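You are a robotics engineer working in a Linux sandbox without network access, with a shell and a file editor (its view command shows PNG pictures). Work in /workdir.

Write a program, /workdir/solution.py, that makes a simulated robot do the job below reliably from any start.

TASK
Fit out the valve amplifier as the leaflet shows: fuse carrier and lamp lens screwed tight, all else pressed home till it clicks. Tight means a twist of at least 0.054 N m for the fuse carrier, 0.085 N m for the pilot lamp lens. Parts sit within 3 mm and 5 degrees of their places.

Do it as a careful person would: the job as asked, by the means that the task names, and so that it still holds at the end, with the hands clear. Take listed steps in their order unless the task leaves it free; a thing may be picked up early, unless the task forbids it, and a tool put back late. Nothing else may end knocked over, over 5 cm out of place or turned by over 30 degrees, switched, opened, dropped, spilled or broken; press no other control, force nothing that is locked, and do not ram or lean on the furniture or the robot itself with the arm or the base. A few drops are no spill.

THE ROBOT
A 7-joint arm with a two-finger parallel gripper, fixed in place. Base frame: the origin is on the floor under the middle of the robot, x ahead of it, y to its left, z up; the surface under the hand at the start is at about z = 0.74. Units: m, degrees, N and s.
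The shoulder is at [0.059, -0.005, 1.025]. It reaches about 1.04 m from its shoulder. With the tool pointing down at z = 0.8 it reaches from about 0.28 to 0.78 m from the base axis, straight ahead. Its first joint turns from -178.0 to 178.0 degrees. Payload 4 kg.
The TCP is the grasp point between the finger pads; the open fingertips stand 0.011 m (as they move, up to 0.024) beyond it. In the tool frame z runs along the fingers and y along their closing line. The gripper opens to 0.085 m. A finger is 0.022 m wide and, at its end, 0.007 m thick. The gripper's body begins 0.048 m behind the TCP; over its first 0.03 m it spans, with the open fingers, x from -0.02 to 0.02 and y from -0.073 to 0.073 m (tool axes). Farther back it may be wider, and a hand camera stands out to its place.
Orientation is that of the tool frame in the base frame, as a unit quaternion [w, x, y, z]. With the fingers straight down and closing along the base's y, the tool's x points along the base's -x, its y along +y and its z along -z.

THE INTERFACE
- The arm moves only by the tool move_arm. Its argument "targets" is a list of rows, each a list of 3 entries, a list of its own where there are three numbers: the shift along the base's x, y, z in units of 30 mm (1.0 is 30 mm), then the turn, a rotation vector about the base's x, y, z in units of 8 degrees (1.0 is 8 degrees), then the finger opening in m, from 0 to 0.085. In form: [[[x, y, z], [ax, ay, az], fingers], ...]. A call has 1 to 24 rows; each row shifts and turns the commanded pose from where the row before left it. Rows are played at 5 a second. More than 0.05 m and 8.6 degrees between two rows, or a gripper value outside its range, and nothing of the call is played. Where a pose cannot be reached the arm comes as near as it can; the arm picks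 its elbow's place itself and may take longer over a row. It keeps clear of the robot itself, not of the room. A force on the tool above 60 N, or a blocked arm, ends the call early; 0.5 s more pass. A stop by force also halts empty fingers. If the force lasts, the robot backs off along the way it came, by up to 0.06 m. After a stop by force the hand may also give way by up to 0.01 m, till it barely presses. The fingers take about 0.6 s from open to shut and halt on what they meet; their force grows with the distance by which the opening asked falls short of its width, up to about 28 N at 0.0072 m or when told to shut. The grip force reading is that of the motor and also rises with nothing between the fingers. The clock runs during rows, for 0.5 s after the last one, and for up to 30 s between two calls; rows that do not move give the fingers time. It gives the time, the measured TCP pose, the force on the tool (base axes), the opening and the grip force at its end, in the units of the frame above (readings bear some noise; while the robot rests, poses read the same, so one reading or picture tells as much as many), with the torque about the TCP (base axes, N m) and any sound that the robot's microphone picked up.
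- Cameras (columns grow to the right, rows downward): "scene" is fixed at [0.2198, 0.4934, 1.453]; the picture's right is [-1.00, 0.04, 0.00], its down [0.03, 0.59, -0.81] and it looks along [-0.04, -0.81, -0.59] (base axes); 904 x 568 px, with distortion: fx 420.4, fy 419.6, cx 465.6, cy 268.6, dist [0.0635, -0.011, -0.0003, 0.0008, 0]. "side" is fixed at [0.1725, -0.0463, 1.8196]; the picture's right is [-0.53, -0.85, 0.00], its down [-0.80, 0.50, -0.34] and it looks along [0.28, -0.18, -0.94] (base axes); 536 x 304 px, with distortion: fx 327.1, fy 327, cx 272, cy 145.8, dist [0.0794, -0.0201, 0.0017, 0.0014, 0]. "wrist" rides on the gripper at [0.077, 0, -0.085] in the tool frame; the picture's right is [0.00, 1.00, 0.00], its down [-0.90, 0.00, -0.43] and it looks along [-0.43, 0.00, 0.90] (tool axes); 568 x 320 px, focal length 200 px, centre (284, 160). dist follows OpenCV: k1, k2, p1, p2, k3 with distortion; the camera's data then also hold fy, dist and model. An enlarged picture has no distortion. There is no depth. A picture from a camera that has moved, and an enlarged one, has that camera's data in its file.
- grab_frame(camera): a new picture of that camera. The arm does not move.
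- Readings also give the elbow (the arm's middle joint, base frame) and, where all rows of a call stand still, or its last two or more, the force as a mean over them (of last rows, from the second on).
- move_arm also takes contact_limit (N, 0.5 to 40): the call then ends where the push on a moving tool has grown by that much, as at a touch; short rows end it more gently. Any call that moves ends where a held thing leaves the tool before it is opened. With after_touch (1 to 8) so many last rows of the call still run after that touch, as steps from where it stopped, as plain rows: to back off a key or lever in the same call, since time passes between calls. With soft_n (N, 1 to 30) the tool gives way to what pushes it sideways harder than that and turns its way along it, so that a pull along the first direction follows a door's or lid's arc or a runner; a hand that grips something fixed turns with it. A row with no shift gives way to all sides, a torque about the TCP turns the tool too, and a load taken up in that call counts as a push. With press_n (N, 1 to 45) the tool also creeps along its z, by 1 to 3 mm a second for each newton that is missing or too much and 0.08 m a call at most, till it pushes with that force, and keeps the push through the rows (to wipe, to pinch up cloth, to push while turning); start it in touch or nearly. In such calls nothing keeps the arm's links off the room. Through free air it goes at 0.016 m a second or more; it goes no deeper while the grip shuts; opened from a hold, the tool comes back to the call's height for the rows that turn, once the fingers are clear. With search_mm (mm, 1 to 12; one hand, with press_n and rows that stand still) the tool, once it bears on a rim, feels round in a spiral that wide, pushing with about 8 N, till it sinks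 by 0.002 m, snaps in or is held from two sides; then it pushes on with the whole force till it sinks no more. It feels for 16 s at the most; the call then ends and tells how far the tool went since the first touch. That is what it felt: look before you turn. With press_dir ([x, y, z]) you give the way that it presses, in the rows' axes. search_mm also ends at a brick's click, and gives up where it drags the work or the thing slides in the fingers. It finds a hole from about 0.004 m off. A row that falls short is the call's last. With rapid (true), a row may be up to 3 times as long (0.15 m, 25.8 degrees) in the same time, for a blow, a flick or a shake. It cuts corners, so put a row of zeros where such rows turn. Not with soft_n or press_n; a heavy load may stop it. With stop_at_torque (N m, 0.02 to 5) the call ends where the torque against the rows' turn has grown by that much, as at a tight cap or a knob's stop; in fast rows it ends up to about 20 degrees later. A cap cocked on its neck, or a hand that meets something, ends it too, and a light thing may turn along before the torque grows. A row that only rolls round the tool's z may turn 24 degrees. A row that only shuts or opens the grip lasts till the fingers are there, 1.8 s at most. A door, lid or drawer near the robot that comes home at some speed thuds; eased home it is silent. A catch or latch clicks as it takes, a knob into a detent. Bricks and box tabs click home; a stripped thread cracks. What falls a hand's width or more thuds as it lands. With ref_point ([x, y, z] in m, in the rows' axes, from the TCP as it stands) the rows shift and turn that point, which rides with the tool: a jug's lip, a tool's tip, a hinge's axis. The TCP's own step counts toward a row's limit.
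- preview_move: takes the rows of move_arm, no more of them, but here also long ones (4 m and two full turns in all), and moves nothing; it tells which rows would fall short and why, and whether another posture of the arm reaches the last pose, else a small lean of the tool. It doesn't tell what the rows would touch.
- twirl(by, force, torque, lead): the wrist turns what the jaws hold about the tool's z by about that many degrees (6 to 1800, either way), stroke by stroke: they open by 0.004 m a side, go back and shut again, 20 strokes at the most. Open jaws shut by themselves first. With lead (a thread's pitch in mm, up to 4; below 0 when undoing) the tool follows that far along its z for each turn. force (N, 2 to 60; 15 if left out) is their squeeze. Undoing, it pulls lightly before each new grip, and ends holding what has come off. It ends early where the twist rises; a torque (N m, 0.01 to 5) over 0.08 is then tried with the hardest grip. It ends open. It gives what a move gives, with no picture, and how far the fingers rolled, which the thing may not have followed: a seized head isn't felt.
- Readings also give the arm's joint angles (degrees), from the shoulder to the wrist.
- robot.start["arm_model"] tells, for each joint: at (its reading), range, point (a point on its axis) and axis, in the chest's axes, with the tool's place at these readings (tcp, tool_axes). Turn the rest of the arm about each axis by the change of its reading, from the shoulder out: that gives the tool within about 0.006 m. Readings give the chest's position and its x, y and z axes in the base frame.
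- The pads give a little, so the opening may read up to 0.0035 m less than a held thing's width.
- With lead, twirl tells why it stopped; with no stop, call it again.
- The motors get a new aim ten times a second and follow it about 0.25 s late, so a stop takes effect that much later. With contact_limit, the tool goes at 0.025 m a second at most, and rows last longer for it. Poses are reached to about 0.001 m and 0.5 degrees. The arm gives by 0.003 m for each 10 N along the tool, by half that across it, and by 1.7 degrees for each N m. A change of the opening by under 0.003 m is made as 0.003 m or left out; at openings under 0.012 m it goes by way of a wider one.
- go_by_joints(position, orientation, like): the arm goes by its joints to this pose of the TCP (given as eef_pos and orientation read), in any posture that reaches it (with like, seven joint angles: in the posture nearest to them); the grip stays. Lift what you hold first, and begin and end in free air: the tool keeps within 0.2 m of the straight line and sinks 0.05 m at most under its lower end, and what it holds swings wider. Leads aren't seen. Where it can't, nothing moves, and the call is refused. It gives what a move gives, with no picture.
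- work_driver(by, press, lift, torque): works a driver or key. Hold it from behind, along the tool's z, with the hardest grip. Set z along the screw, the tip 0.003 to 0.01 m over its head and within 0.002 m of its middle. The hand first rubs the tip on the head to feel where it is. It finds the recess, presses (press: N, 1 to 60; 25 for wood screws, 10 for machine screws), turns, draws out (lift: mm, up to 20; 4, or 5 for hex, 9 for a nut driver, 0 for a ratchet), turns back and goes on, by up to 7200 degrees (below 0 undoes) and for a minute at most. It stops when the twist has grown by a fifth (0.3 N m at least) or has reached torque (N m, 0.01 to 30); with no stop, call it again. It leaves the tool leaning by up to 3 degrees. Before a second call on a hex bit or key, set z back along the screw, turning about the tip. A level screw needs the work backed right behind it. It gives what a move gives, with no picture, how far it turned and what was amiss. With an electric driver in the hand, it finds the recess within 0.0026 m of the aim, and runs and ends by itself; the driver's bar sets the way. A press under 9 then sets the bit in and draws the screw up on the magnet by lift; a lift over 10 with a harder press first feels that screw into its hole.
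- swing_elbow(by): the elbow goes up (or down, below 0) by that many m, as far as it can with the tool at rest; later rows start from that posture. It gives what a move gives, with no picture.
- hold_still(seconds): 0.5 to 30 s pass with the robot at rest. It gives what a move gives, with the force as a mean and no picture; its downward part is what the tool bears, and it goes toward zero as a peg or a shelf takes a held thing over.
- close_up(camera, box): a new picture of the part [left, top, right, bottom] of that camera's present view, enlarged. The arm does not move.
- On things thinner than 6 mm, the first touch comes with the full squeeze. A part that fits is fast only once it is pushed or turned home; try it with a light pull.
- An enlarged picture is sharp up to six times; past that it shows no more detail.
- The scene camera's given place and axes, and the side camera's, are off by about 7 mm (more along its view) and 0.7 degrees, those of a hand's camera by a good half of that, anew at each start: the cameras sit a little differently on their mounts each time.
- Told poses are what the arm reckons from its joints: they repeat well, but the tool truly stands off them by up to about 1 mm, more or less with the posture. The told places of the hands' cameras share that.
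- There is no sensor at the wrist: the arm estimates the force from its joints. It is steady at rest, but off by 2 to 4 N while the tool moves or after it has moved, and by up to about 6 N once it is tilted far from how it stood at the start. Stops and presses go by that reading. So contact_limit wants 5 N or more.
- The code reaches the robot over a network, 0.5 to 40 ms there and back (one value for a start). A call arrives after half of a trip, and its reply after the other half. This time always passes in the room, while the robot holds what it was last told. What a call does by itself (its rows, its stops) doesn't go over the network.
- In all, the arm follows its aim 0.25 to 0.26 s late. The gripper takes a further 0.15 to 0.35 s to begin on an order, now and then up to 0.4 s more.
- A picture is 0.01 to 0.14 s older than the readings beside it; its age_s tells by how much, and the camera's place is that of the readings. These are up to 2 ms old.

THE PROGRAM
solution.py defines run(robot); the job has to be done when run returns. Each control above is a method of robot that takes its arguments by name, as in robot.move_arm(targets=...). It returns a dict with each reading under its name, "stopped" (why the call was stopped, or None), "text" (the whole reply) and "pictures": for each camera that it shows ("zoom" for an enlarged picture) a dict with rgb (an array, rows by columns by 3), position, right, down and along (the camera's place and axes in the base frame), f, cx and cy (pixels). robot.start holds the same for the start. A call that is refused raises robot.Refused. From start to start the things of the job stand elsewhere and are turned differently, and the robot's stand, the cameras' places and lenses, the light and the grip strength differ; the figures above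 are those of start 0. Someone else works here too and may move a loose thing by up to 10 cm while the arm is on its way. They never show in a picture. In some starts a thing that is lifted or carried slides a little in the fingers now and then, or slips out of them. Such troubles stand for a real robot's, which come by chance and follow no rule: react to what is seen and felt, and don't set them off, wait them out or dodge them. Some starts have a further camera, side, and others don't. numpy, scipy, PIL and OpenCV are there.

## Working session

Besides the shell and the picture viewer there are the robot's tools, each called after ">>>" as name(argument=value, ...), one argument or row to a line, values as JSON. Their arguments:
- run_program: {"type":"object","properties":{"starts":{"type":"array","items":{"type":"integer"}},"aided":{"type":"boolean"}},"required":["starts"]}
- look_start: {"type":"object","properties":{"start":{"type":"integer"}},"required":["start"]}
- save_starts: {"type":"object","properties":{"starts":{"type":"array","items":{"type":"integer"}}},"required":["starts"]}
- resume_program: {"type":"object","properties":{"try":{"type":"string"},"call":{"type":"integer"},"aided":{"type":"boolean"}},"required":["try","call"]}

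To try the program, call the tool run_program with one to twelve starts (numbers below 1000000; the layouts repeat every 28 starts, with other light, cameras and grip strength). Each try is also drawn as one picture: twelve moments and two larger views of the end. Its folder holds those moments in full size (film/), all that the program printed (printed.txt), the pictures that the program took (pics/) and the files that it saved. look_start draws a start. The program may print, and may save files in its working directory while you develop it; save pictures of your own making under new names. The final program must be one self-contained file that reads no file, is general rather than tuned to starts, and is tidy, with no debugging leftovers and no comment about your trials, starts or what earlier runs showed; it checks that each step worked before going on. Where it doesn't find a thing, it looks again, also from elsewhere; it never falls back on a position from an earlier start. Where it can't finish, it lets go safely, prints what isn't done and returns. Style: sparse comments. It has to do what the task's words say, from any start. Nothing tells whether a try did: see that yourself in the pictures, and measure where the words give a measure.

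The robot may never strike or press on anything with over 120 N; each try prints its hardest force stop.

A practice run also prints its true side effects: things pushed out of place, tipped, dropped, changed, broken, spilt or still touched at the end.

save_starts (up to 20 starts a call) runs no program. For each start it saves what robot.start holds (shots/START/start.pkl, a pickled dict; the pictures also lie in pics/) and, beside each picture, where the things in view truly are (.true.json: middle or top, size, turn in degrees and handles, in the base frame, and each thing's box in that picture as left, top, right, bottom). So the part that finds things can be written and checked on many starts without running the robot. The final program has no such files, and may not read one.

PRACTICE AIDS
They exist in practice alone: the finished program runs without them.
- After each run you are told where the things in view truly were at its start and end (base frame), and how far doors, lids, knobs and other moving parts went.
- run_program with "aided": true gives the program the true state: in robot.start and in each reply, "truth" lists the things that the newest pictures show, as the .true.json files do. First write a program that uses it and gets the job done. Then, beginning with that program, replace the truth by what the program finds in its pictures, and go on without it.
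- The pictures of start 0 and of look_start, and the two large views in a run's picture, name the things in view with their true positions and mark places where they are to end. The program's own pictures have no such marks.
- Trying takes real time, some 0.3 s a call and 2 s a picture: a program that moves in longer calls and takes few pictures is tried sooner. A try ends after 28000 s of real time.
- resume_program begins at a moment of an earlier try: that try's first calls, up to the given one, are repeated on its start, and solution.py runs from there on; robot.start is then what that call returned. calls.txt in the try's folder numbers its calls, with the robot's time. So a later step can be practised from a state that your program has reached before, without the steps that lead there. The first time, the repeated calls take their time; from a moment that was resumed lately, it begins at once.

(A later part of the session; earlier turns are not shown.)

View /workdir/tmp/m.png

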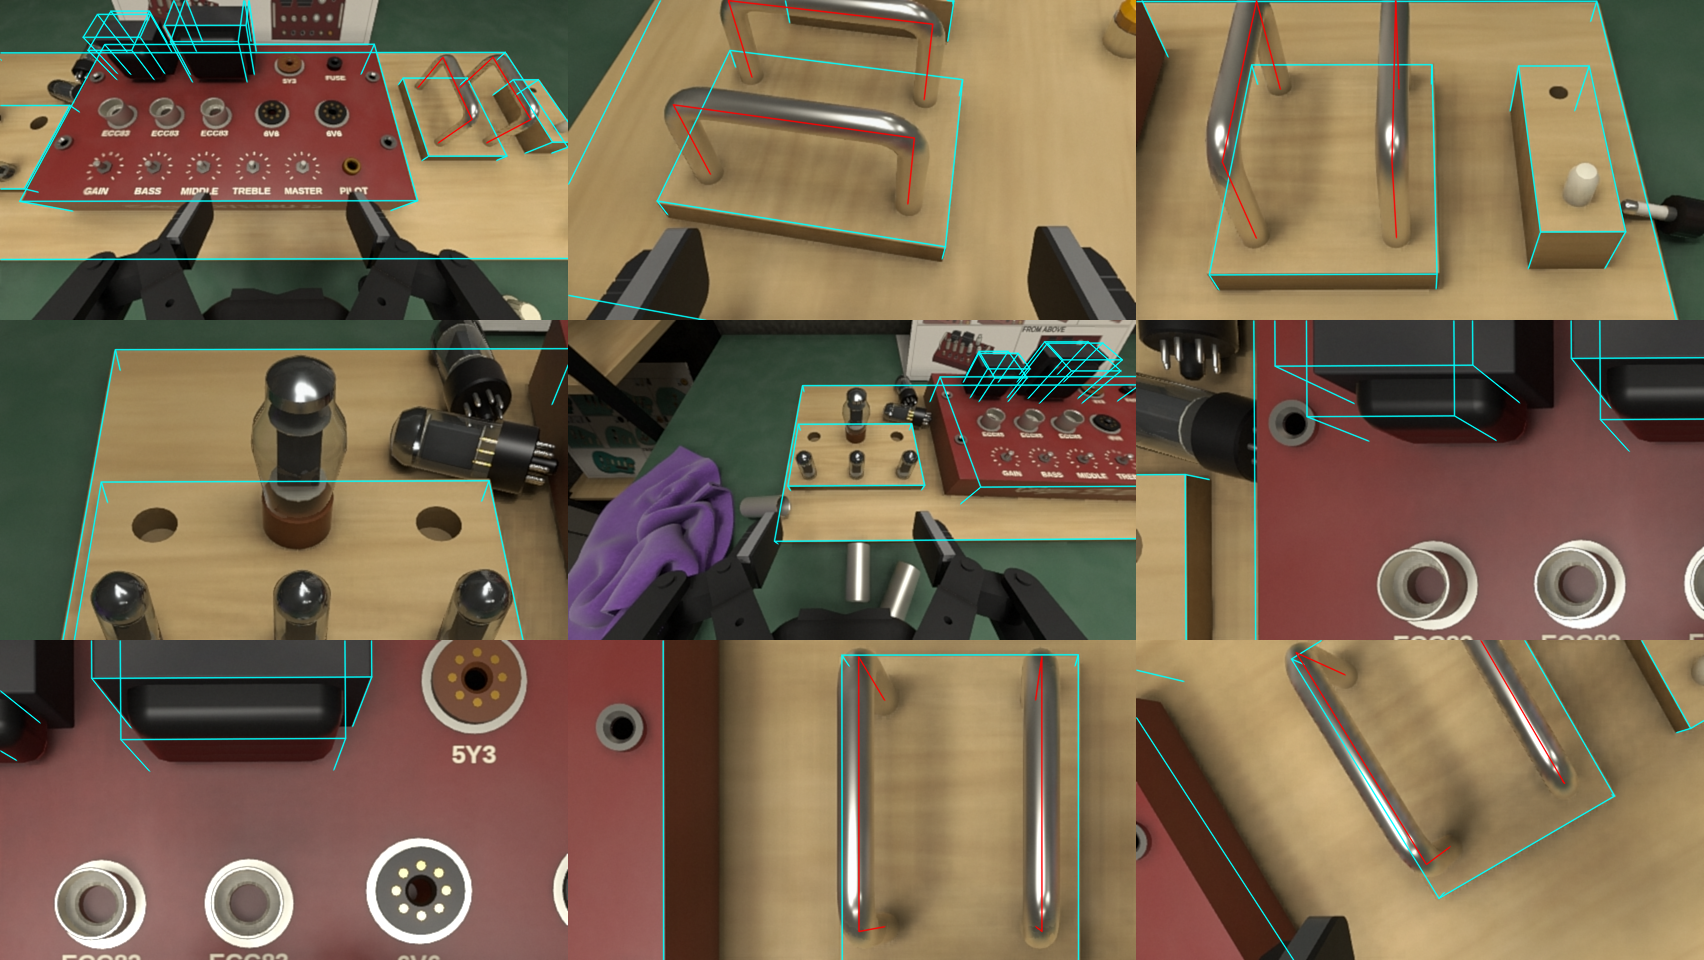

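```bash
cd /workdir; ls -la . src dev runs shots | head -100; wc -l src/*.py dev/*.py
```

```text
.:
total 40
drwxr-xr-x  9 agent agent 4096 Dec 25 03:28 .
drwxr-xr-x 22 root  root  4096 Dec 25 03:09 ..
drwxr-xr-x  3 agent agent 4096 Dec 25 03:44 dev
drwxr-xr-x  2 agent agent 4096 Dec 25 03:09 pics
drwxr-xr-x 10 agent agent 4096 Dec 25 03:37 runs
drwxr-xr-x 16 agent agent 4096 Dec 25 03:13 shots
-rw-r--r--  1 agent agent 2610 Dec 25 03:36 solution.py
drwxr-xr-x  2 agent agent 4096 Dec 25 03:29 src
drwxr-xr-x  3 agent agent 4096 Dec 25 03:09 start0
drwxr-xr-x  2 agent agent 4096 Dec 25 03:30 tmp

dev:
total 64
drwxr-xr-x 3 agent agent 4096 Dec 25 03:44 .
drwxr-xr-x 9 agent agent 4096 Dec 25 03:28 ..
drwxr-xr-x 2 agent agent 4096 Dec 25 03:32 __pycache__
-rw-r--r-- 1 agent agent 2912 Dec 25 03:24 ba0.py
-rw-r--r-- 1 agent agent 1617 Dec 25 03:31 exp.py
-rw-r--r-- 1 agent agent 3478 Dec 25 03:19 lib0.py
-rw-r--r-- 1 agent agent  595 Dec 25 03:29 load.py
-rw-r--r-- 1 agent agent 2260 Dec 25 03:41 meas.py
-rw-r--r-- 1 agent agent 1341 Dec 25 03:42 meas2.py
-rw-r--r-- 1 agent agent  776 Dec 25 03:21 mont.py
-rw-r--r-- 1 agent agent  702 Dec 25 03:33 t1.py
-rw-r--r-- 1 agent agent 2032 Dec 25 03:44 t2.py
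-rw-r--r-- 1 agent agent 1133 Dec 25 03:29 t_cal.py
-rw-r--r-- 1 agent agent 2016 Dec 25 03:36 t_cov.py
-rw-r--r-- 1 agent agent  536 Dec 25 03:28 t_ik.py
-rw-r--r-- 1 agent agent 1527 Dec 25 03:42 t_lay.py

runs:
total 40
drwxr-xr-x 10 agent agent 4096 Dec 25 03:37 .
drwxr-xr-x  9 agent agent 4096 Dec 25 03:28 ..
drwxr-xr-x  3 agent agent 4096 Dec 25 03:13 002_start1
drwxr-xr-x  4 agent agent 4096 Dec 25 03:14 003_start0
drwxr-xr-x  4 agent agent 4096 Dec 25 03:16 004_start0
drwxr-xr-x  4 agent agent 4096 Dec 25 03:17 005_start0
drwxr-xr-x  4 agent agent 4096 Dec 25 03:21 006_start0
drwxr-xr-x  4 agent agent 4096 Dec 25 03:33 007_start0
drwxr-xr-x  4 agent agent 4096 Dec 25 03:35 008_start0
drwxr-xr-x  4 agent agent 4096 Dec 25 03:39 009_start0

shots:
total 64
drwxr-xr-x 16 agent agent 4096 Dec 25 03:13 .
drwxr-xr-x  9 agent agent 4096 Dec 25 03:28 ..
drwxr-xr-x  3 agent agent 4096 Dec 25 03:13 0
drwxr-xr-x  3 agent agent 4096 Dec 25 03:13 1
drwxr-xr-x  3 agent agent 4096 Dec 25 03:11 10
drwxr-xr-x  3 agent agent 4096 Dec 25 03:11 11
drwxr-xr-x  3 agent agent 4096 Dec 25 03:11 12
drwxr-xr-x  3 agent agent 4096 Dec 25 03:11 13
drwxr-xr-x  3 agent agent 4096 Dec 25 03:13 2
drwxr-xr-x  3 agent agent 4096 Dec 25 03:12 3
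drwxr-xr-x  3 agent agent 4096 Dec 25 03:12 4
drwxr-xr-x  3 agent agent 4096 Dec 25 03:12 5
drwxr-xr-x  3 agent agent 4096 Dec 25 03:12 6
drwxr-xr-x  3 agent agent 4096 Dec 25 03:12 7
drwxr-xr-x  3 agent agent 4096 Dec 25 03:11 8
drwxr-xr-x  3 agent agent 4096 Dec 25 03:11 9

src:
total 40
drwxr-xr-x 2 agent agent 4096 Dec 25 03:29 .
drwxr-xr-x 9 agent agent 4096 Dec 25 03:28 ..
-rw-r--r-- 1 agent agent 1597 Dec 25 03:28 a_math.py
-rw-r--r-- 1 agent agent  154 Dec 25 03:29 b_model.py
-rw-r--r-- 1 agent agent 5893 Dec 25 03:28 c_arm.py
-rw-r--r-- 1 agent agent 4701 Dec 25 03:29 d_eyes.py
-rw-r--r-- 1 agent agent 6773 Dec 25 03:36 e_calib.py
   62 src/a_math.py
    3 src/b_model.py
  136 src/c_arm.py
  102 src/d_eyes.py
  150 src/e_calib.py
   59 dev/ba0.py
   24 dev/exp.py
   64 dev/lib0.py
   14 dev/load.py
   35 dev/meas.py
   22 dev/meas2.py
   10 dev/mont.py
   11 dev/t1.py
   33 dev/t2.py
   20 dev/t_cal.py
   35 dev/t_cov.py
    8 dev/t_ik.py
   25 dev/t_lay.py
  813 total
```

```bash
cd /workdir; cat src/a_math.py src/b_model.py src/c_arm.py src/d_eyes.py
```

```text
"""Fits out the valve amplifier in the order of its leaflet.

Everything is planned in the bench frame: origin on the floor under the middle of the chassis,
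x to the right along its front, y toward the leaflet, z up. Lengths are in metres.
"""
import itertools
from dataclasses import dataclass, field

import cv2
import numpy as np
from scipy import ndimage
from scipy.optimize import least_squares
from scipy.spatial.transform import Rotation

MM = 0.001
EX, EY, UP = np.eye(3)


class Trouble(Exception):
    """A step did not work out."""


def unit(v):
    v = np.asarray(v, float)
    return v / np.maximum(np.linalg.norm(v, axis=-1, keepdims=True), 1e-12)


def turn(axis, degrees):
    return Rotation.from_rotvec(unit(axis) * np.radians(np.asarray(degrees, float))[..., None]).as_matrix()


def rotvec(matrix):
    return np.degrees(Rotation.from_matrix(matrix).as_rotvec())


def heading(degrees):
    a = np.radians(degrees)
    return np.stack([np.cos(a), np.sin(a), np.zeros_like(a)], -1)


def bearing(v):
    return np.degrees(np.arctan2(v[..., 1], v[..., 0]))


def angle_between(a, b):
    return np.degrees(np.arccos(np.clip((unit(a) * unit(b)).sum(-1), -1, 1)))


def wrap(degrees):
    return (degrees + 180) % 360 - 180


def hand_axes(azimuth, lean=0.0):
    """Tool axes with the camera toward azimuth and the fingers leaning that way from straight down."""
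    return turn(UP, azimuth) @ turn(EY, -np.asarray(lean, float)) @ np.diag([1.0, -1.0, -1.0])


def cross_axes(axis):
    a = unit(np.cross(axis, EX if abs(axis[0]) < 0.8 else EY))
    return a, np.cross(axis, a)


TABLE, BOARD, DECK = 0.740, 0.754, 0.804
DECK_HALF = (0.180, 0.105)
DIALS = np.array([[x, -0.072, DECK] for x in (-0.115, -0.067, -0.019, 0.029, 0.077)])
# ---------------------------------------------------------------- arm

UPPER_ARM, FOREARM, WRIST_TO_TCP = 0.4208, 0.3144, 0.3095
JOINT_LOW = np.array([-175, -126, -175, 2, -175, -117, -175])
JOINT_HIGH = np.array([175, 126, 175, 145, 175, 117, 175])
JOINT_MARGIN = np.array([15, 10, 10, 12, 12, 6, 12])
FLANGE = np.diag([-1.0, -1.0, 1.0])
FULL_OPEN = 0.085


class Kinematics:
    """The arm as a shoulder, an elbow and a wrist, in the bench frame."""

    def __init__(self, shoulder, yaw):
        self.shoulder = shoulder
        self.base = turn(UP, yaw)

    def forward(self, q):
        r = self.base @ turn(UP, q[..., 0]) @ turn(EY, q[..., 1]) @ turn(UP, -q[..., 2])
        p = self.shoulder + UPPER_ARM * r[..., 2]
        r = r @ turn(EY, q[..., 3])
        p = p + FOREARM * r[..., 2]
        r = r @ turn(UP, -q[..., 4]) @ turn(EY, q[..., 5]) @ turn(UP, -q[..., 6]) @ FLANGE
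        return p + WRIST_TO_TCP * r[..., 2], r

    def inverse(self, p, r, swivel=0.0):
        """Joint angles for poses, and by how many degrees they keep inside the usable range."""
        w = (p - WRIST_TO_TCP * r[..., 2] - self.shoulder) @ self.base
        r = self.base.T @ r
        d = np.linalg.norm(w, axis=-1)
        bend = (d ** 2 - UPPER_ARM ** 2 - FOREARM ** 2) / (2 * UPPER_ARM * FOREARM)
        q4 = np.arccos(np.clip(bend, -1, 1))
        lift = np.arctan2(FOREARM * np.sin(q4), UPPER_ARM + FOREARM * np.cos(q4))
        q2 = np.degrees(np.arccos(w[..., 2] / d) - lift)
        upper = turn(w, np.full(d.shape, swivel)) @ turn(UP, bearing(w)) @ turn(EY, q2)
        side = np.where(q2 < 0, -1.0, 1.0)
        q1 = np.arctan2(side * upper[..., 1, 2], side * upper[..., 0, 2])
        q2 = side * np.arccos(np.clip(upper[..., 2, 2], -1, 1))
        q3 = -np.arctan2(side * upper[..., 2, 1], -side * upper[..., 2, 0])
        hand = np.swapaxes(upper @ turn(EY, np.degrees(q4)), -1, -2) @ r @ FLANGE
        side = np.where(hand[..., 0, 2] < -0.2 * np.abs(hand[..., 1, 2]), -1.0, 1.0)
        q5 = -np.arctan2(side * hand[..., 1, 2], side * hand[..., 0, 2])
        q6 = side * np.arccos(np.clip(hand[..., 2, 2], -1, 1))
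        q7 = -np.arctan2(side * hand[..., 2, 1], -side * hand[..., 2, 0])
        q = np.degrees(np.stack([q1, q2, q3, q4, q5, q6, q7], -1))
        room = (np.minimum(q - JOINT_LOW, JOINT_HIGH - q) - JOINT_MARGIN).min(-1)
        return q, room - 100 * np.maximum(bend - 1, 0)

    def room(self, p, r):
        return self.inverse(p, r)[1]


class Arm:
    """The robot's controls, with poses in the bench frame."""

    def __init__(self, robot):
        self.robot = robot
        self.reading = robot.start
        self.opening = FULL_OPEN
        self.set_bench(np.zeros(3), 0.0)

    def set_bench(self, origin, yaw):
        self.origin, self.yaw, self.axes = np.asarray(origin, float), yaw, turn(UP, yaw)
        start = self.robot.start
        points = np.array(start["arm_model"]["point"])
        shoulder = np.array(start["chest position"]) + [points[0, 0], points[0, 1], points[1, 2]]
        self.kin = Kinematics((shoulder - self.origin) @ self.axes, -yaw)

    @property
    def p(self):
        return (np.array(self.reading["eef_pos"]) - self.origin) @ self.axes

    @property
    def r(self):
        return self.axes.T @ Rotation.from_quat(np.roll(self.reading["orientation"], -1)).as_matrix()

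    @property
    def q(self):
        return np.array(self.reading["joint angles"])

    @property
    def force(self):
        return np.array(self.reading.get("mean force", self.reading["force"])) @ self.axes

    @property
    def width(self):
        return self.reading["width"]

    def call(self, name, **arguments):
        self.reading = getattr(self.robot, name)(**arguments)
        return self.reading

    def row(self, shift=(0, 0, 0), spin=(0, 0, 0)):
        return [(self.axes @ shift / 0.03).tolist(), (self.axes @ spin / 8).tolist(), float(self.opening)]

    def play(self, rows, **options):
        for i in range(0, len(rows), 24):
            reply = self.call("move_arm", targets=rows[i:i + 24], **options)
            if reply["stopped"] or "out of reach" in reply["text"]:
                break
        return reply

    def follow(self, poses, step=0.045, rest=1, **options):
        """Goes through the poses in straight pieces, easing in and out."""
        ps = np.array([self.p] + [p for p, _ in poses])
        rs = np.array([self.r] + [r for _, r in poses])
        spins = rotvec(rs[1:] @ np.swapaxes(rs[:-1], 1, 2))
        cost = np.maximum(np.linalg.norm(np.diff(ps, axis=0), axis=1) / step, np.linalg.norm(spins, axis=1) / 8.2)
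        marks = np.r_[0, np.cumsum(cost + 1e-9)]
        paces = np.r_[0.5, np.ones(int(marks[-1])), 0.5] if marks[-1] > 0.5 else np.ones(1)
        rows, p, r = [], ps[0], rs[0]
        for s in np.cumsum(paces) / paces.sum() * marks[-1]:
            i = min(np.searchsorted(marks, s) - 1, len(cost) - 1)
            t = (s - marks[i]) / (marks[i + 1] - marks[i])
            p_next = ps[i] + t * (ps[i + 1] - ps[i])
            r_next = Rotation.from_rotvec(np.radians(t * spins[i])).as_matrix() @ rs[i]
            rows.append(self.row(p_next - p, rotvec(r_next @ r.T)))
            p, r = p_next, r_next
        return self.play(rows + [self.row()] * rest, **options)

    def line(self, p, r=None, **options):
        return self.follow([(p, self.r if r is None else r)], **options)

    def shift(self, by, **options):
        return self.line(self.p + by, **options)

    def fingers(self, opening):
        self.opening = opening
        return self.play([self.row()])

    def by_joints(self, p, r):
        quaternion = np.roll(Rotation.from_matrix(self.axes @ r).as_quat(), 1)
        return self.call("go_by_joints", position=(self.origin + self.axes @ p).tolist(),
                         orientation=quaternion.tolist(), like=self.kin.inverse(p, r)[0].tolist())


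# ---------------------------------------------------------------- cameras


class View:
    """A picture with its camera's place and axes in the bench frame."""

    def __init__(self, picture, arm, mount=None):
        self.picture, self.rgb = picture, picture["rgb"]
        self.focal = np.array([picture["f"], picture.get("fy", picture["f"])])
        self.centre = np.array([picture["cx"], picture["cy"]]) - 0.5
        self.dist = picture.get("dist")
        self.on_hand = mount is not None
        self.place(arm.origin, arm.axes, np.zeros(6) if mount is None else mount)

    def place(self, origin, bench_axes, mount):
        u, _, v = np.linalg.svd(np.array([self.picture[k] for k in ("right", "down", "along")]).T)
        told = u @ v
        self.at = (self.picture["position"] + told @ mount[:3] - origin) @ bench_axes
        self.axes = bench_axes.T @ told @ Rotation.from_rotvec(mount[3:]).as_matrix()
        return self

    def project(self, points):
        local = (points - self.at) @ self.axes
        xy = local[..., :2] / np.maximum(local[..., 2:], 1e-3)
        if self.dist is not None:
            k1, k2, p1, p2, k3 = self.dist
            x, y = xy[..., 0], xy[..., 1]
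            rr = np.minimum(x * x + y * y, 3.0)
            gain = 1 + rr * (k1 + rr * (k2 + rr * k3))
            xy = np.stack([x * gain + 2 * p1 * x * y + p2 * (rr + 2 * x * x),
                           y * gain + p1 * (rr + 2 * y * y) + 2 * p2 * x * y], -1)
        return xy * self.focal + self.centre

    def rays(self, pixels):
        xy = (np.asarray(pixels, float) - self.centre) / self.focal
        if self.dist is not None:
            xy = cv2.undistortPoints(xy.reshape(-1, 1, 2), np.eye(3), np.asarray(self.dist)).reshape(xy.shape)
        return np.concatenate([xy, np.ones(xy.shape[:-1] + (1,))], -1) @ self.axes.T

    def on_level(self, pixels, z):
        rays = self.rays(pixels)
        return self.at + rays * (z - self.at[2]) / np.minimum(rays[..., 2:], -1e-3)

    def inside(self, pixels, border=0):
        h, w = self.rgb.shape[:2]
        u, v = pixels[..., 0], pixels[..., 1]
        return (u >= border) & (u <= w - 1 - border) & (v >= border) & (v <= h - 1 - border)

    def flatten(self, image, middle, half, step):
        """The picture as a map of the level plane through middle; rows run along y."""
        xs, ys = (np.arange(-round(h / step), round(h / step) + 1) * step for h in half)
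        grid = np.stack([*np.meshgrid(xs, ys), np.zeros((len(ys), len(xs)))], -1) + middle
        uv = self.project(grid).astype(np.float32)
        return cv2.remap(image, uv[..., 0], uv[..., 1], cv2.INTER_LINEAR), self.inside(uv)


class Eyes:
    """Takes pictures, and knows how the hand camera truly sits."""

    def __init__(self, arm):
        self.arm = arm
        self.mount = np.zeros(6)
        self.wide = arm.robot.start["pictures"]["wrist"]
        self.size = np.array(self.wide["rgb"].shape[1::-1])
        self.told = View(self.wide, arm, self.mount)
        self.told = (self.told.at - arm.p) @ arm.r, arm.r.T @ self.told.axes

    @property
    def in_tool(self):
        at, axes = self.told
        return at + axes @ self.mount[:3], axes @ Rotation.from_rotvec(self.mount[3:]).as_matrix()

    def pose_for(self, point, distance, azimuth, lean, above=0.0):
        """A tool pose that shows the point, so many degrees above the picture's middle."""
        at, axes = self.in_tool
        r = hand_axes(azimuth, lean)
        sight = axes @ [0, -np.sin(np.radians(above)), np.cos(np.radians(above))]
        return point - r @ (at + distance * sight), r

    def wrist(self, point=None, span=None):
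        """A picture from the hand; with a point, enlarged so that it shows a ball of that span there."""
        arm = self.arm
        if point is None:
            picture = arm.robot.grab_frame(camera="wrist")["pictures"]["wrist"]
        else:
            at, axes = self.in_tool
            local = ((point - arm.p) @ arm.r - at) @ axes
            focal = self.wide["f"]
            stretch = np.linalg.norm(local) / local[2]
            zoom = np.clip(self.size[1] * local[2] / (focal * span * stretch), 1.01, 6)
            half = self.size / 2 / zoom
            middle = np.clip(local[:2] / local[2] * focal + self.size / 2, half, self.size - half)
            box = np.r_[middle - half, middle + half]
            picture = arm.robot.close_up(camera="wrist", box=box.tolist())["pictures"]["zoom"]
        view = View(picture, arm, self.mount)
        view.hand = arm.p, arm.r, arm.width
        return view

    def fixed(self, camera):
        return View(self.arm.robot.grab_frame(camera=camera)["pictures"][camera], self.arm)
```

```bash
cd /workdir; cat src/e_calib.py; cat dev/load.py dev/exp.py dev/t_lay.py dev/mont.py; cat solution.py
```

```text
# ---------------------------------------------------------------- finding the chassis


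CALIBRATION_VIEWS = ((-0.02, -0.07, 90, 30, 0.28), (-0.18, -0.03, 60, 40, 0.30), (0.12, -0.09, -10, -10, 0.23),
                     (0.10, -0.08, 120, -10, 0.24), (0.21, -0.10, 130, 45, 0.30), (0.03, -0.17, 170, 45, 0.28),
                     (-0.24, -0.14, 190, -10, 0.23))


def redness(rgb):
    rgb = rgb.astype(np.float32) + 4
    r, g, b = np.moveaxis(rgb, -1, 0)
    return (r > 1.3 * g) & (r - g > 15) & (np.abs(g - b) < 0.33 * (r - g))


def greenness(rgb):
    r, g, b = np.moveaxis(rgb.astype(np.float32) + 4, -1, 0)
    return (g > 1.12 * r) & (g > 1.02 * b)


def woodiness(rgb):
    r, g, b = np.moveaxis(rgb.astype(np.float32) + 4, -1, 0)
    return (r > 1.05 * g) & (r < 1.5 * g) & (g > 1.18 * b) & (r > 70)


def rough_bench(views, shoulder):
    """Middle and turn of the red chassis on its wooden board; the views are in the base frame."""
    step, middle = 0.005, np.array([shoulder[0] + 0.3, shoulder[1], 0])
    red, wood = 0, 0
    for view in views:
        half = (0.7, 0.9)
        red = red + view.flatten(redness(view.rgb).astype(np.float32), middle + UP * DECK, half, step)[0]
        wood = wood + view.flatten(woodiness(view.rgb).astype(np.float32), middle + UP * BOARD, half, step)[0]
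    grid = np.stack(np.meshgrid(*[np.arange(-90, 91) * step] * 2), -1)
    best = (0, None, None)
    for yaw in range(-90, 90, 2):
        x, y = np.abs(grid @ turn(UP, yaw)[:2, :2]).transpose(2, 0, 1)
        top = (x < DECK_HALF[0]) & (y < DECK_HALF[1])
        rim = (x < DECK_HALF[0] + 0.03) & (y < DECK_HALF[1] + 0.03) & ~top
        board = (x > 0.23) & (x < 0.41) & (y < 0.12)
        score = (cv2.filter2D(red, -1, (top - 0.5 * rim).astype(np.float32) / top.sum(), borderType=0)
                 + cv2.filter2D(wood, -1, 0.4 * board.astype(np.float32) / board.sum(), borderType=0))
        j, i = np.unravel_index(score.argmax(), score.shape)
        if score[j, i] > best[0]:
            best = score[j, i], middle + np.array([i - score.shape[1] // 2, j - score.shape[0] // 2, 0]) * step, yaw
    score, origin, yaw = best
    if score < 0.35:
        return None
    return origin, yaw if heading(yaw + 90) @ (origin - shoulder) > 0 else wrap(yaw + 180)


def dial_pattern(step):
    x, y = np.meshgrid(*[np.arange(-round(0.02 / step), round(0.02 / step) + 1) * step] * 2)
    pattern = np.zeros(x.shape, np.float32)
    for a in np.radians(np.linspace(-45, 225, 11)):
        along, across = x * np.cos(a) + y * np.sin(a) - 0.0154, y * np.cos(a) - x * np.sin(a)
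        pattern += np.exp(-(along / 0.0019) ** 4 - (across / 0.0007) ** 2)
    return pattern, (np.abs(np.hypot(x, y) - 0.0155) < 0.0035).astype(np.float32)


def fine_marks(view, middle, half, step):
    """Thin bright marks on the plane through middle."""
    flat, seen = view.flatten(view.rgb[..., 1].astype(np.float32), middle, half, step)
    size = int(0.003 / step) | 1
    flat = cv2.GaussianBlur(flat, (0, 0), 0.8)
    return np.minimum(cv2.morphologyEx(flat, cv2.MORPH_TOPHAT, np.ones((size, size), np.uint8)), 90) * seen


def peak(score):
    j, i = np.unravel_index(score.argmax(), score.shape)
    spot = np.array([i, j], float)
    if 0 < i < score.shape[1] - 1 and 0 < j < score.shape[0] - 1:
        for k, (a, b, c) in enumerate((score[j, i - 1:i + 2], score[j - 1:j + 2, i])):
            spot[k] += (a - c) / (2 * (a - 2 * b + c) - 1e-9)
    return spot - (np.array(score.shape[::-1]) - 1) / 2, score[j, i]


def find_dials(view, reach):
    """Pairs of a dial's place and its pixel, for the dials that the view shows whole."""
    step, found = 0.0002, []
    pattern, ring = dial_pattern(step)
    for dial in DIALS:
        if not view.inside(view.project(dial + 0.018 * heading(np.arange(0, 360, 45)))).all():
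            continue
        marks = fine_marks(view, dial, (0.02 + reach,) * 2, step)
        spot, score = peak(np.nan_to_num(cv2.matchTemplate(marks, pattern, cv2.TM_CCOEFF_NORMED, mask=ring),
                                         posinf=0, neginf=0))
        if score > 0.7:
            found.append((dial, view.project(dial + np.r_[spot * step, 0])))
    return found


def fit_mount(arm, eyes, sightings):
    """Fits the bench frame and the hand camera's mount to the dials seen; gives the misfit."""
    def misfit(x):
        errors = [x[4:7] / 0.005 * 0.1, x[7:] / 0.007 * 0.1, [x[2] / 0.001 * 0.1]]
        for view, dials in sightings:
            view.place(x[:3], turn(UP, np.degrees(x[3])), x[4:])
            errors += [(view.on_level(pixel, DECK) - dial)[:2] / MM for dial, pixel in dials]
        return np.concatenate(errors)

    fit = least_squares(misfit, np.r_[arm.origin, np.radians(arm.yaw), eyes.mount], x_scale=0.001,
                        loss="soft_l1", f_scale=0.3)
    arm.set_bench(fit.x[:3], np.degrees(fit.x[3]))
    eyes.mount = fit.x[4:]
    return np.sqrt(np.mean(misfit(fit.x)[7:] ** 2)) * MM


def locate_bench(arm, eyes):
    """Finds the chassis, then calibrates the hand camera on its dials."""
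    def look_from_above(origin, yaw):
        arm.set_bench(origin, yaw)
        pose = eyes.pose_for(np.array([0, -0.03, DECK]), 0.36, 90, 25, above=8)
        arm.by_joints(*pose)
        arm.call("hold_still", seconds=0.5)
        arm.set_bench(np.zeros(3), 0.0)
        return eyes.wrist()

    views = [View(picture, arm) for picture in arm.robot.start["pictures"].values()]
    for attempt in range(5):
        arm.set_bench(np.zeros(3), 0.0)
        guess = rough_bench(views, arm.kin.shoulder)
        if guess is None:
            side = (0, 45, -45, 0, 0)[attempt]
            guess = arm.kin.shoulder * [1, 1, 0] + 0.55 * heading(side), side - 90
        above = look_from_above(*guess)
        views += [above, eyes.fixed("scene")]
        guess = rough_bench([above], arm.kin.shoulder)
        if guess is None:
            continue
        arm.set_bench(*guess)
        if calibrate(arm, eyes):
            return
    raise Trouble("the chassis was not found")


def calibrate(arm, eyes):
    sightings, eyes.mount = [], np.zeros(6)
    for x, y, azimuth, lean, distance in CALIBRATION_VIEWS:
        arm.by_joints(*eyes.pose_for(np.array([x, y, DECK]), distance, azimuth, lean, above=12))
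        arm.call("hold_still", seconds=0.5)
        for middle in (DIALS[:3].mean(0), DIALS[2:].mean(0)):
            view = eyes.wrist(middle, 0.10 if azimuth == 90 else 0.13)
            sightings.append((view, find_dials(view, 0.02)))
        if sum(len(dials) for _, dials in sightings) < 3:
            return False
        error = fit_mount(arm, eyes, sightings)
    print('dials', [len(d) for _, d in sightings], error)
    return sum(len(dials) for _, dials in sightings) >= 16 and error < 0.5 * MM


import glob,pickle,time,sys
for _f in sorted(glob.glob('/workdir/src/*.py')): exec(compile(open(_f).read(),_f,'exec'))
np.set_printoptions(precision=4,suppress=True,linewidth=170)
sys.path.insert(0,'/workdir/dev')
from mont import mont
class Fake:
    def __init__(s,start): s.start=start
def start_of(n): return pickle.load(open(f'/workdir/shots/{n}/start.pkl','rb'))
def truth_of(n):
    import json
    seen={}
    for f in glob.glob(f'/workdir/shots/{n}/pics/*.true.json'):
        for t in json.load(open(f))['things']: seen[(t['name'],tuple(t['centre']))]=t
    return list(seen.values())
exec(open('/workdir/dev/load.py').read())
SHOTS=[]
def brief(arm,tag=''):
    r=arm.reading
    skip=('time','eef_pos','orientation','force','ft_torque','width','grasp_force','joint angles','elbow','joints allow','chest','mean force')
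    extra=[l for l in r['text'].split('\n') if not l.startswith(skip)]
    print(tag,r['time'],(arm.p*1000).round(1),'F',arm.force.round(1),'T',r['ft_torque'],'w',r['width'],r['grasp_force'],'J',np.round(r['joint angles']).astype(int),extra or '')
def keep(v,tag=''):
    v.tag=tag; SHOTS.append(dict(v.picture,tag=tag,at=v.at,axes=v.axes,hand=getattr(v,'hand',None))); return v
def save(): pickle.dump(SHOTS,open('shots.pkl','wb'))
def fixed_zoom(arm,point,zoom=6,cam='scene'):
    pic=arm.robot.start['pictures'][cam] if 'pictures' in arm.robot.start and cam in arm.robot.start['pictures'] else START['pictures'][cam]
    v=View(pic,arm); size=np.array(v.rgb.shape[1::-1]); half=size/2/zoom
    m=np.clip(v.project(point),half,size-half)
    v=View(arm.robot.close_up(camera=cam,box=np.r_[m-half,m+half].tolist())['pictures']['zoom'],arm); v.hand=arm.p,arm.r,arm.width
    return v
def things(arm,truth,name):
    return [dict(t,c=(np.array(t['centre'])-arm.origin)@arm.axes) for t in truth if name in t['name']]
def loadviews(path):
    out=[]
    for s in pickle.load(open(path,'rb')):
        v=View.__new__(View); v.picture=s; v.rgb=s['rgb']; v.focal=np.array([s['f'],s.get('fy',s['f'])]); v.centre=np.array([s['cx'],s['cy']])-0.5
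        v.dist=s.get('dist'); v.at=s['at']; v.axes=s['axes']; v.tag=s['tag']; v.hand=s.get('hand'); v.on_hand=True; out.append(v)
    return out
exec(open('/workdir/dev/exp.py').read())
def bench_of(n):
    t=[t for t in truth_of(n) if t['name']=='pilot bulb'][0]; o=np.array(t['centre'])-turn(UP,t['yaw'])@[0.385,-0.015,0]; o[2]=0
    return o,t['yaw']
if __name__=='__main__':
  ims=[]
  for n in range(14):
    arm=Arm(Fake(start_of(n))); arm.set_bench(*bench_of(n)); print(n,'shoulder',arm.kin.shoulder.round(3),end=' ')
    for t in things(arm,truth_of(n),''):
        if t['tilt']>1 and 'shield' not in t['name']: print(t['name'][:6],(t['c']*1000).round().astype(int).tolist(),t['tilt'],end='; ')
    print()
    v=View(arm.robot.start['pictures']['scene' if n in(7,12,13,4) else 'side'],arm)
    f=v.flatten(v.rgb,np.array([0,0,0.74]),(0.9,0.6),0.003)[0][::-1].copy()
    for x in range(0,601,50): cv2.line(f,(x,0),(x,400),(255,255,0),1) if x%100==0 else 0
    for y in range(0,401,100): cv2.line(f,(0,y),(600,y),(255,255,0),1)
    ims.append(f)
  mont(ims[:14],3,size=(601,401),labels=range(14))
  def tri(obs):
    A=[];b=[]
    for n,uv in obs:
        arm=Arm(Fake(start_of(n))); arm.set_bench(*bench_of(n)); v=View(arm.robot.start['pictures']['scene'],arm); d=unit(v.rays(np.array(uv,float))); M=np.eye(3)-np.outer(d,d); A.append(M); b.append(M@v.at)
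    return np.linalg.lstsq(np.vstack(A),np.concatenate(b),rcond=None)[0]
  k=904/600
  print('leaf TL',tri([(0,(118,203)),(1,(358,211)),(12,(227*k,(1550-1508)*k)),(4,((1064-600)*k,(425-377)*k))]))
  print('leaf TR',tri([(0,(293,157)),(1,(474,209)),(12,(382*k,(1598-1508)*k)),(4,((1180-600)*k,(509-377)*k))]))
import sys,pickle,cv2,numpy as np
def mont(ims,cols=3,name='/workdir/tmp/m.png',size=(568,320),labels=None):
    ims=[cv2.resize(np.ascontiguousarray(i),size,interpolation=cv2.INTER_AREA) if i.shape[1::-1]!=size else i.copy() for i in ims]
    if labels is not None:
        for i,l in zip(ims,labels): cv2.putText(i,str(l),(4,16),0,0.5,(255,255,0),1)
    while len(ims)%cols: ims.append(np.zeros_like(ims[0]))
    cv2.imwrite(name,np.vstack([np.hstack(ims[i:i+cols]) for i in range(0,len(ims),cols)])[:,:,::-1])
if __name__=='__main__':
    S=pickle.load(open(sys.argv[1],'rb')); idx=eval(sys.argv[2]) if len(sys.argv)>2 else range(len(S))
    mont([S[i]['rgb'] for i in idx],cols=int(sys.argv[3]) if len(sys.argv)>3 else 3,labels=[f"{i} {S[i].get('tag','')}" for i in idx])
exec(open('/workdir/dev/exp.py').read())
def run(robot):
    try: go(robot)
    finally: save()
def go(robot):
    arm=Arm(robot); eyes=Eyes(arm)
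    def bj(p,r,f=arm.by_joints):
        try: f(p,r)
        except robot.Refused as e: print('REFUSED',e,arm.kin.inverse(p,r))
    arm.by_joints=bj
    locate_bench(arm,eyes); brief(arm,'cal')
    print(arm.origin,arm.yaw,eyes.mount[:3]*1000,np.degrees(eyes.mount[3:]))
    pickle.dump((arm.origin,arm.yaw,eyes.mount),open('cal.pkl','wb'))
    for t in things(arm,robot.start['truth'],''): print(t['name'],(t['c']*1000).round(1))
    pts={'ecc':(-0.066,-0.012),'6v6':(0.046,-0.007),'5y3':(0.066,0.067),'fuse':(0.122,0.067),'pilot':(0.125,-0.072),'pot':(0.077,-0.072),'grom':(0.166,-0.045)}
    for az,lean,d in ((90,50,0.22),(170,60,0.22),(10,60,0.22),(90,20,0.2)):
        arm.by_joints(*eyes.pose_for(np.array([0.06,-0.02,DECK]),d,az,lean,above=10)); arm.call('hold_still',seconds=0.5); brief(arm)
        keep(eyes.wrist(),'wide')
        for k,(x,y) in pts.items(): keep(eyes.wrist(np.array([x,y,DECK+0.005]),0.05),k)
    for az,lean,d in ((90,55,0.25),(10,60,0.25),(60,20,0.25)):
        arm.by_joints(*eyes.pose_for(np.array([0.32,0,0.78]),d,az,lean,above=10)); arm.call('hold_still',seconds=0.5); brief(arm)
        keep(eyes.wrist(),'wide'); keep(eyes.wrist(np.array([0.255,0,0.79]),0.13),'h1'); keep(eyes.wrist(np.array([0.32,0,0.79]),0.13),'h2'); keep(eyes.wrist(np.array([0.385,0.015,0.78]),0.1),'blk')
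    arm.by_joints(*eyes.pose_for(np.array([0,-0.03,DECK]),0.33,90,25))
    for az,lean,d in ((90,55,0.3),(150,60,0.3),(120,30,0.28)):
        arm.by_joints(*eyes.pose_for(np.array([-0.33,-0.02,0.78]),d,az,lean,above=10)); arm.call('hold_still',seconds=0.5); brief(arm)
        keep(eyes.wrist(),'wide'); keep(eyes.wrist(np.array([-0.33,0.003,0.8]),0.13),'r1'); keep(eyes.wrist(np.array([-0.26,-0.064,0.79]),0.08),'r2')
    v=View(robot.start['pictures']['scene'],arm)
    print(v.at,v.axes)
    p=v.at+v.axes[:,2]*0.42
    arm.by_joints(np.array([-0.3,-0.25,1.05]),hand_axes(130,0))
    az=bearing(v.axes[:,2]); el=-np.degrees(np.arcsin(v.axes[2,2]))
    for k,spin in enumerate((0,90)):
        z=v.axes[:,1]; x=turn(z,spin)@v.axes[:,2]; r=np.array([x,np.cross(z,x),z]).T
        print(arm.kin.inverse(p,r))
        try: arm.by_joints(p,r)
        except robot.Refused as e: print(e); continue
        brief(arm)
        for w in ((0.085,0.045,0.02,0.0) if k==0 else (0.03,)):
            arm.fingers(w); arm.call('hold_still',seconds=0.5); keep(fixed_zoom(arm,p-0.04*z,2.5),f'grip{w}')
        keep(fixed_zoom(arm,p-0.12*z,1.3),'hand')
    save()
```

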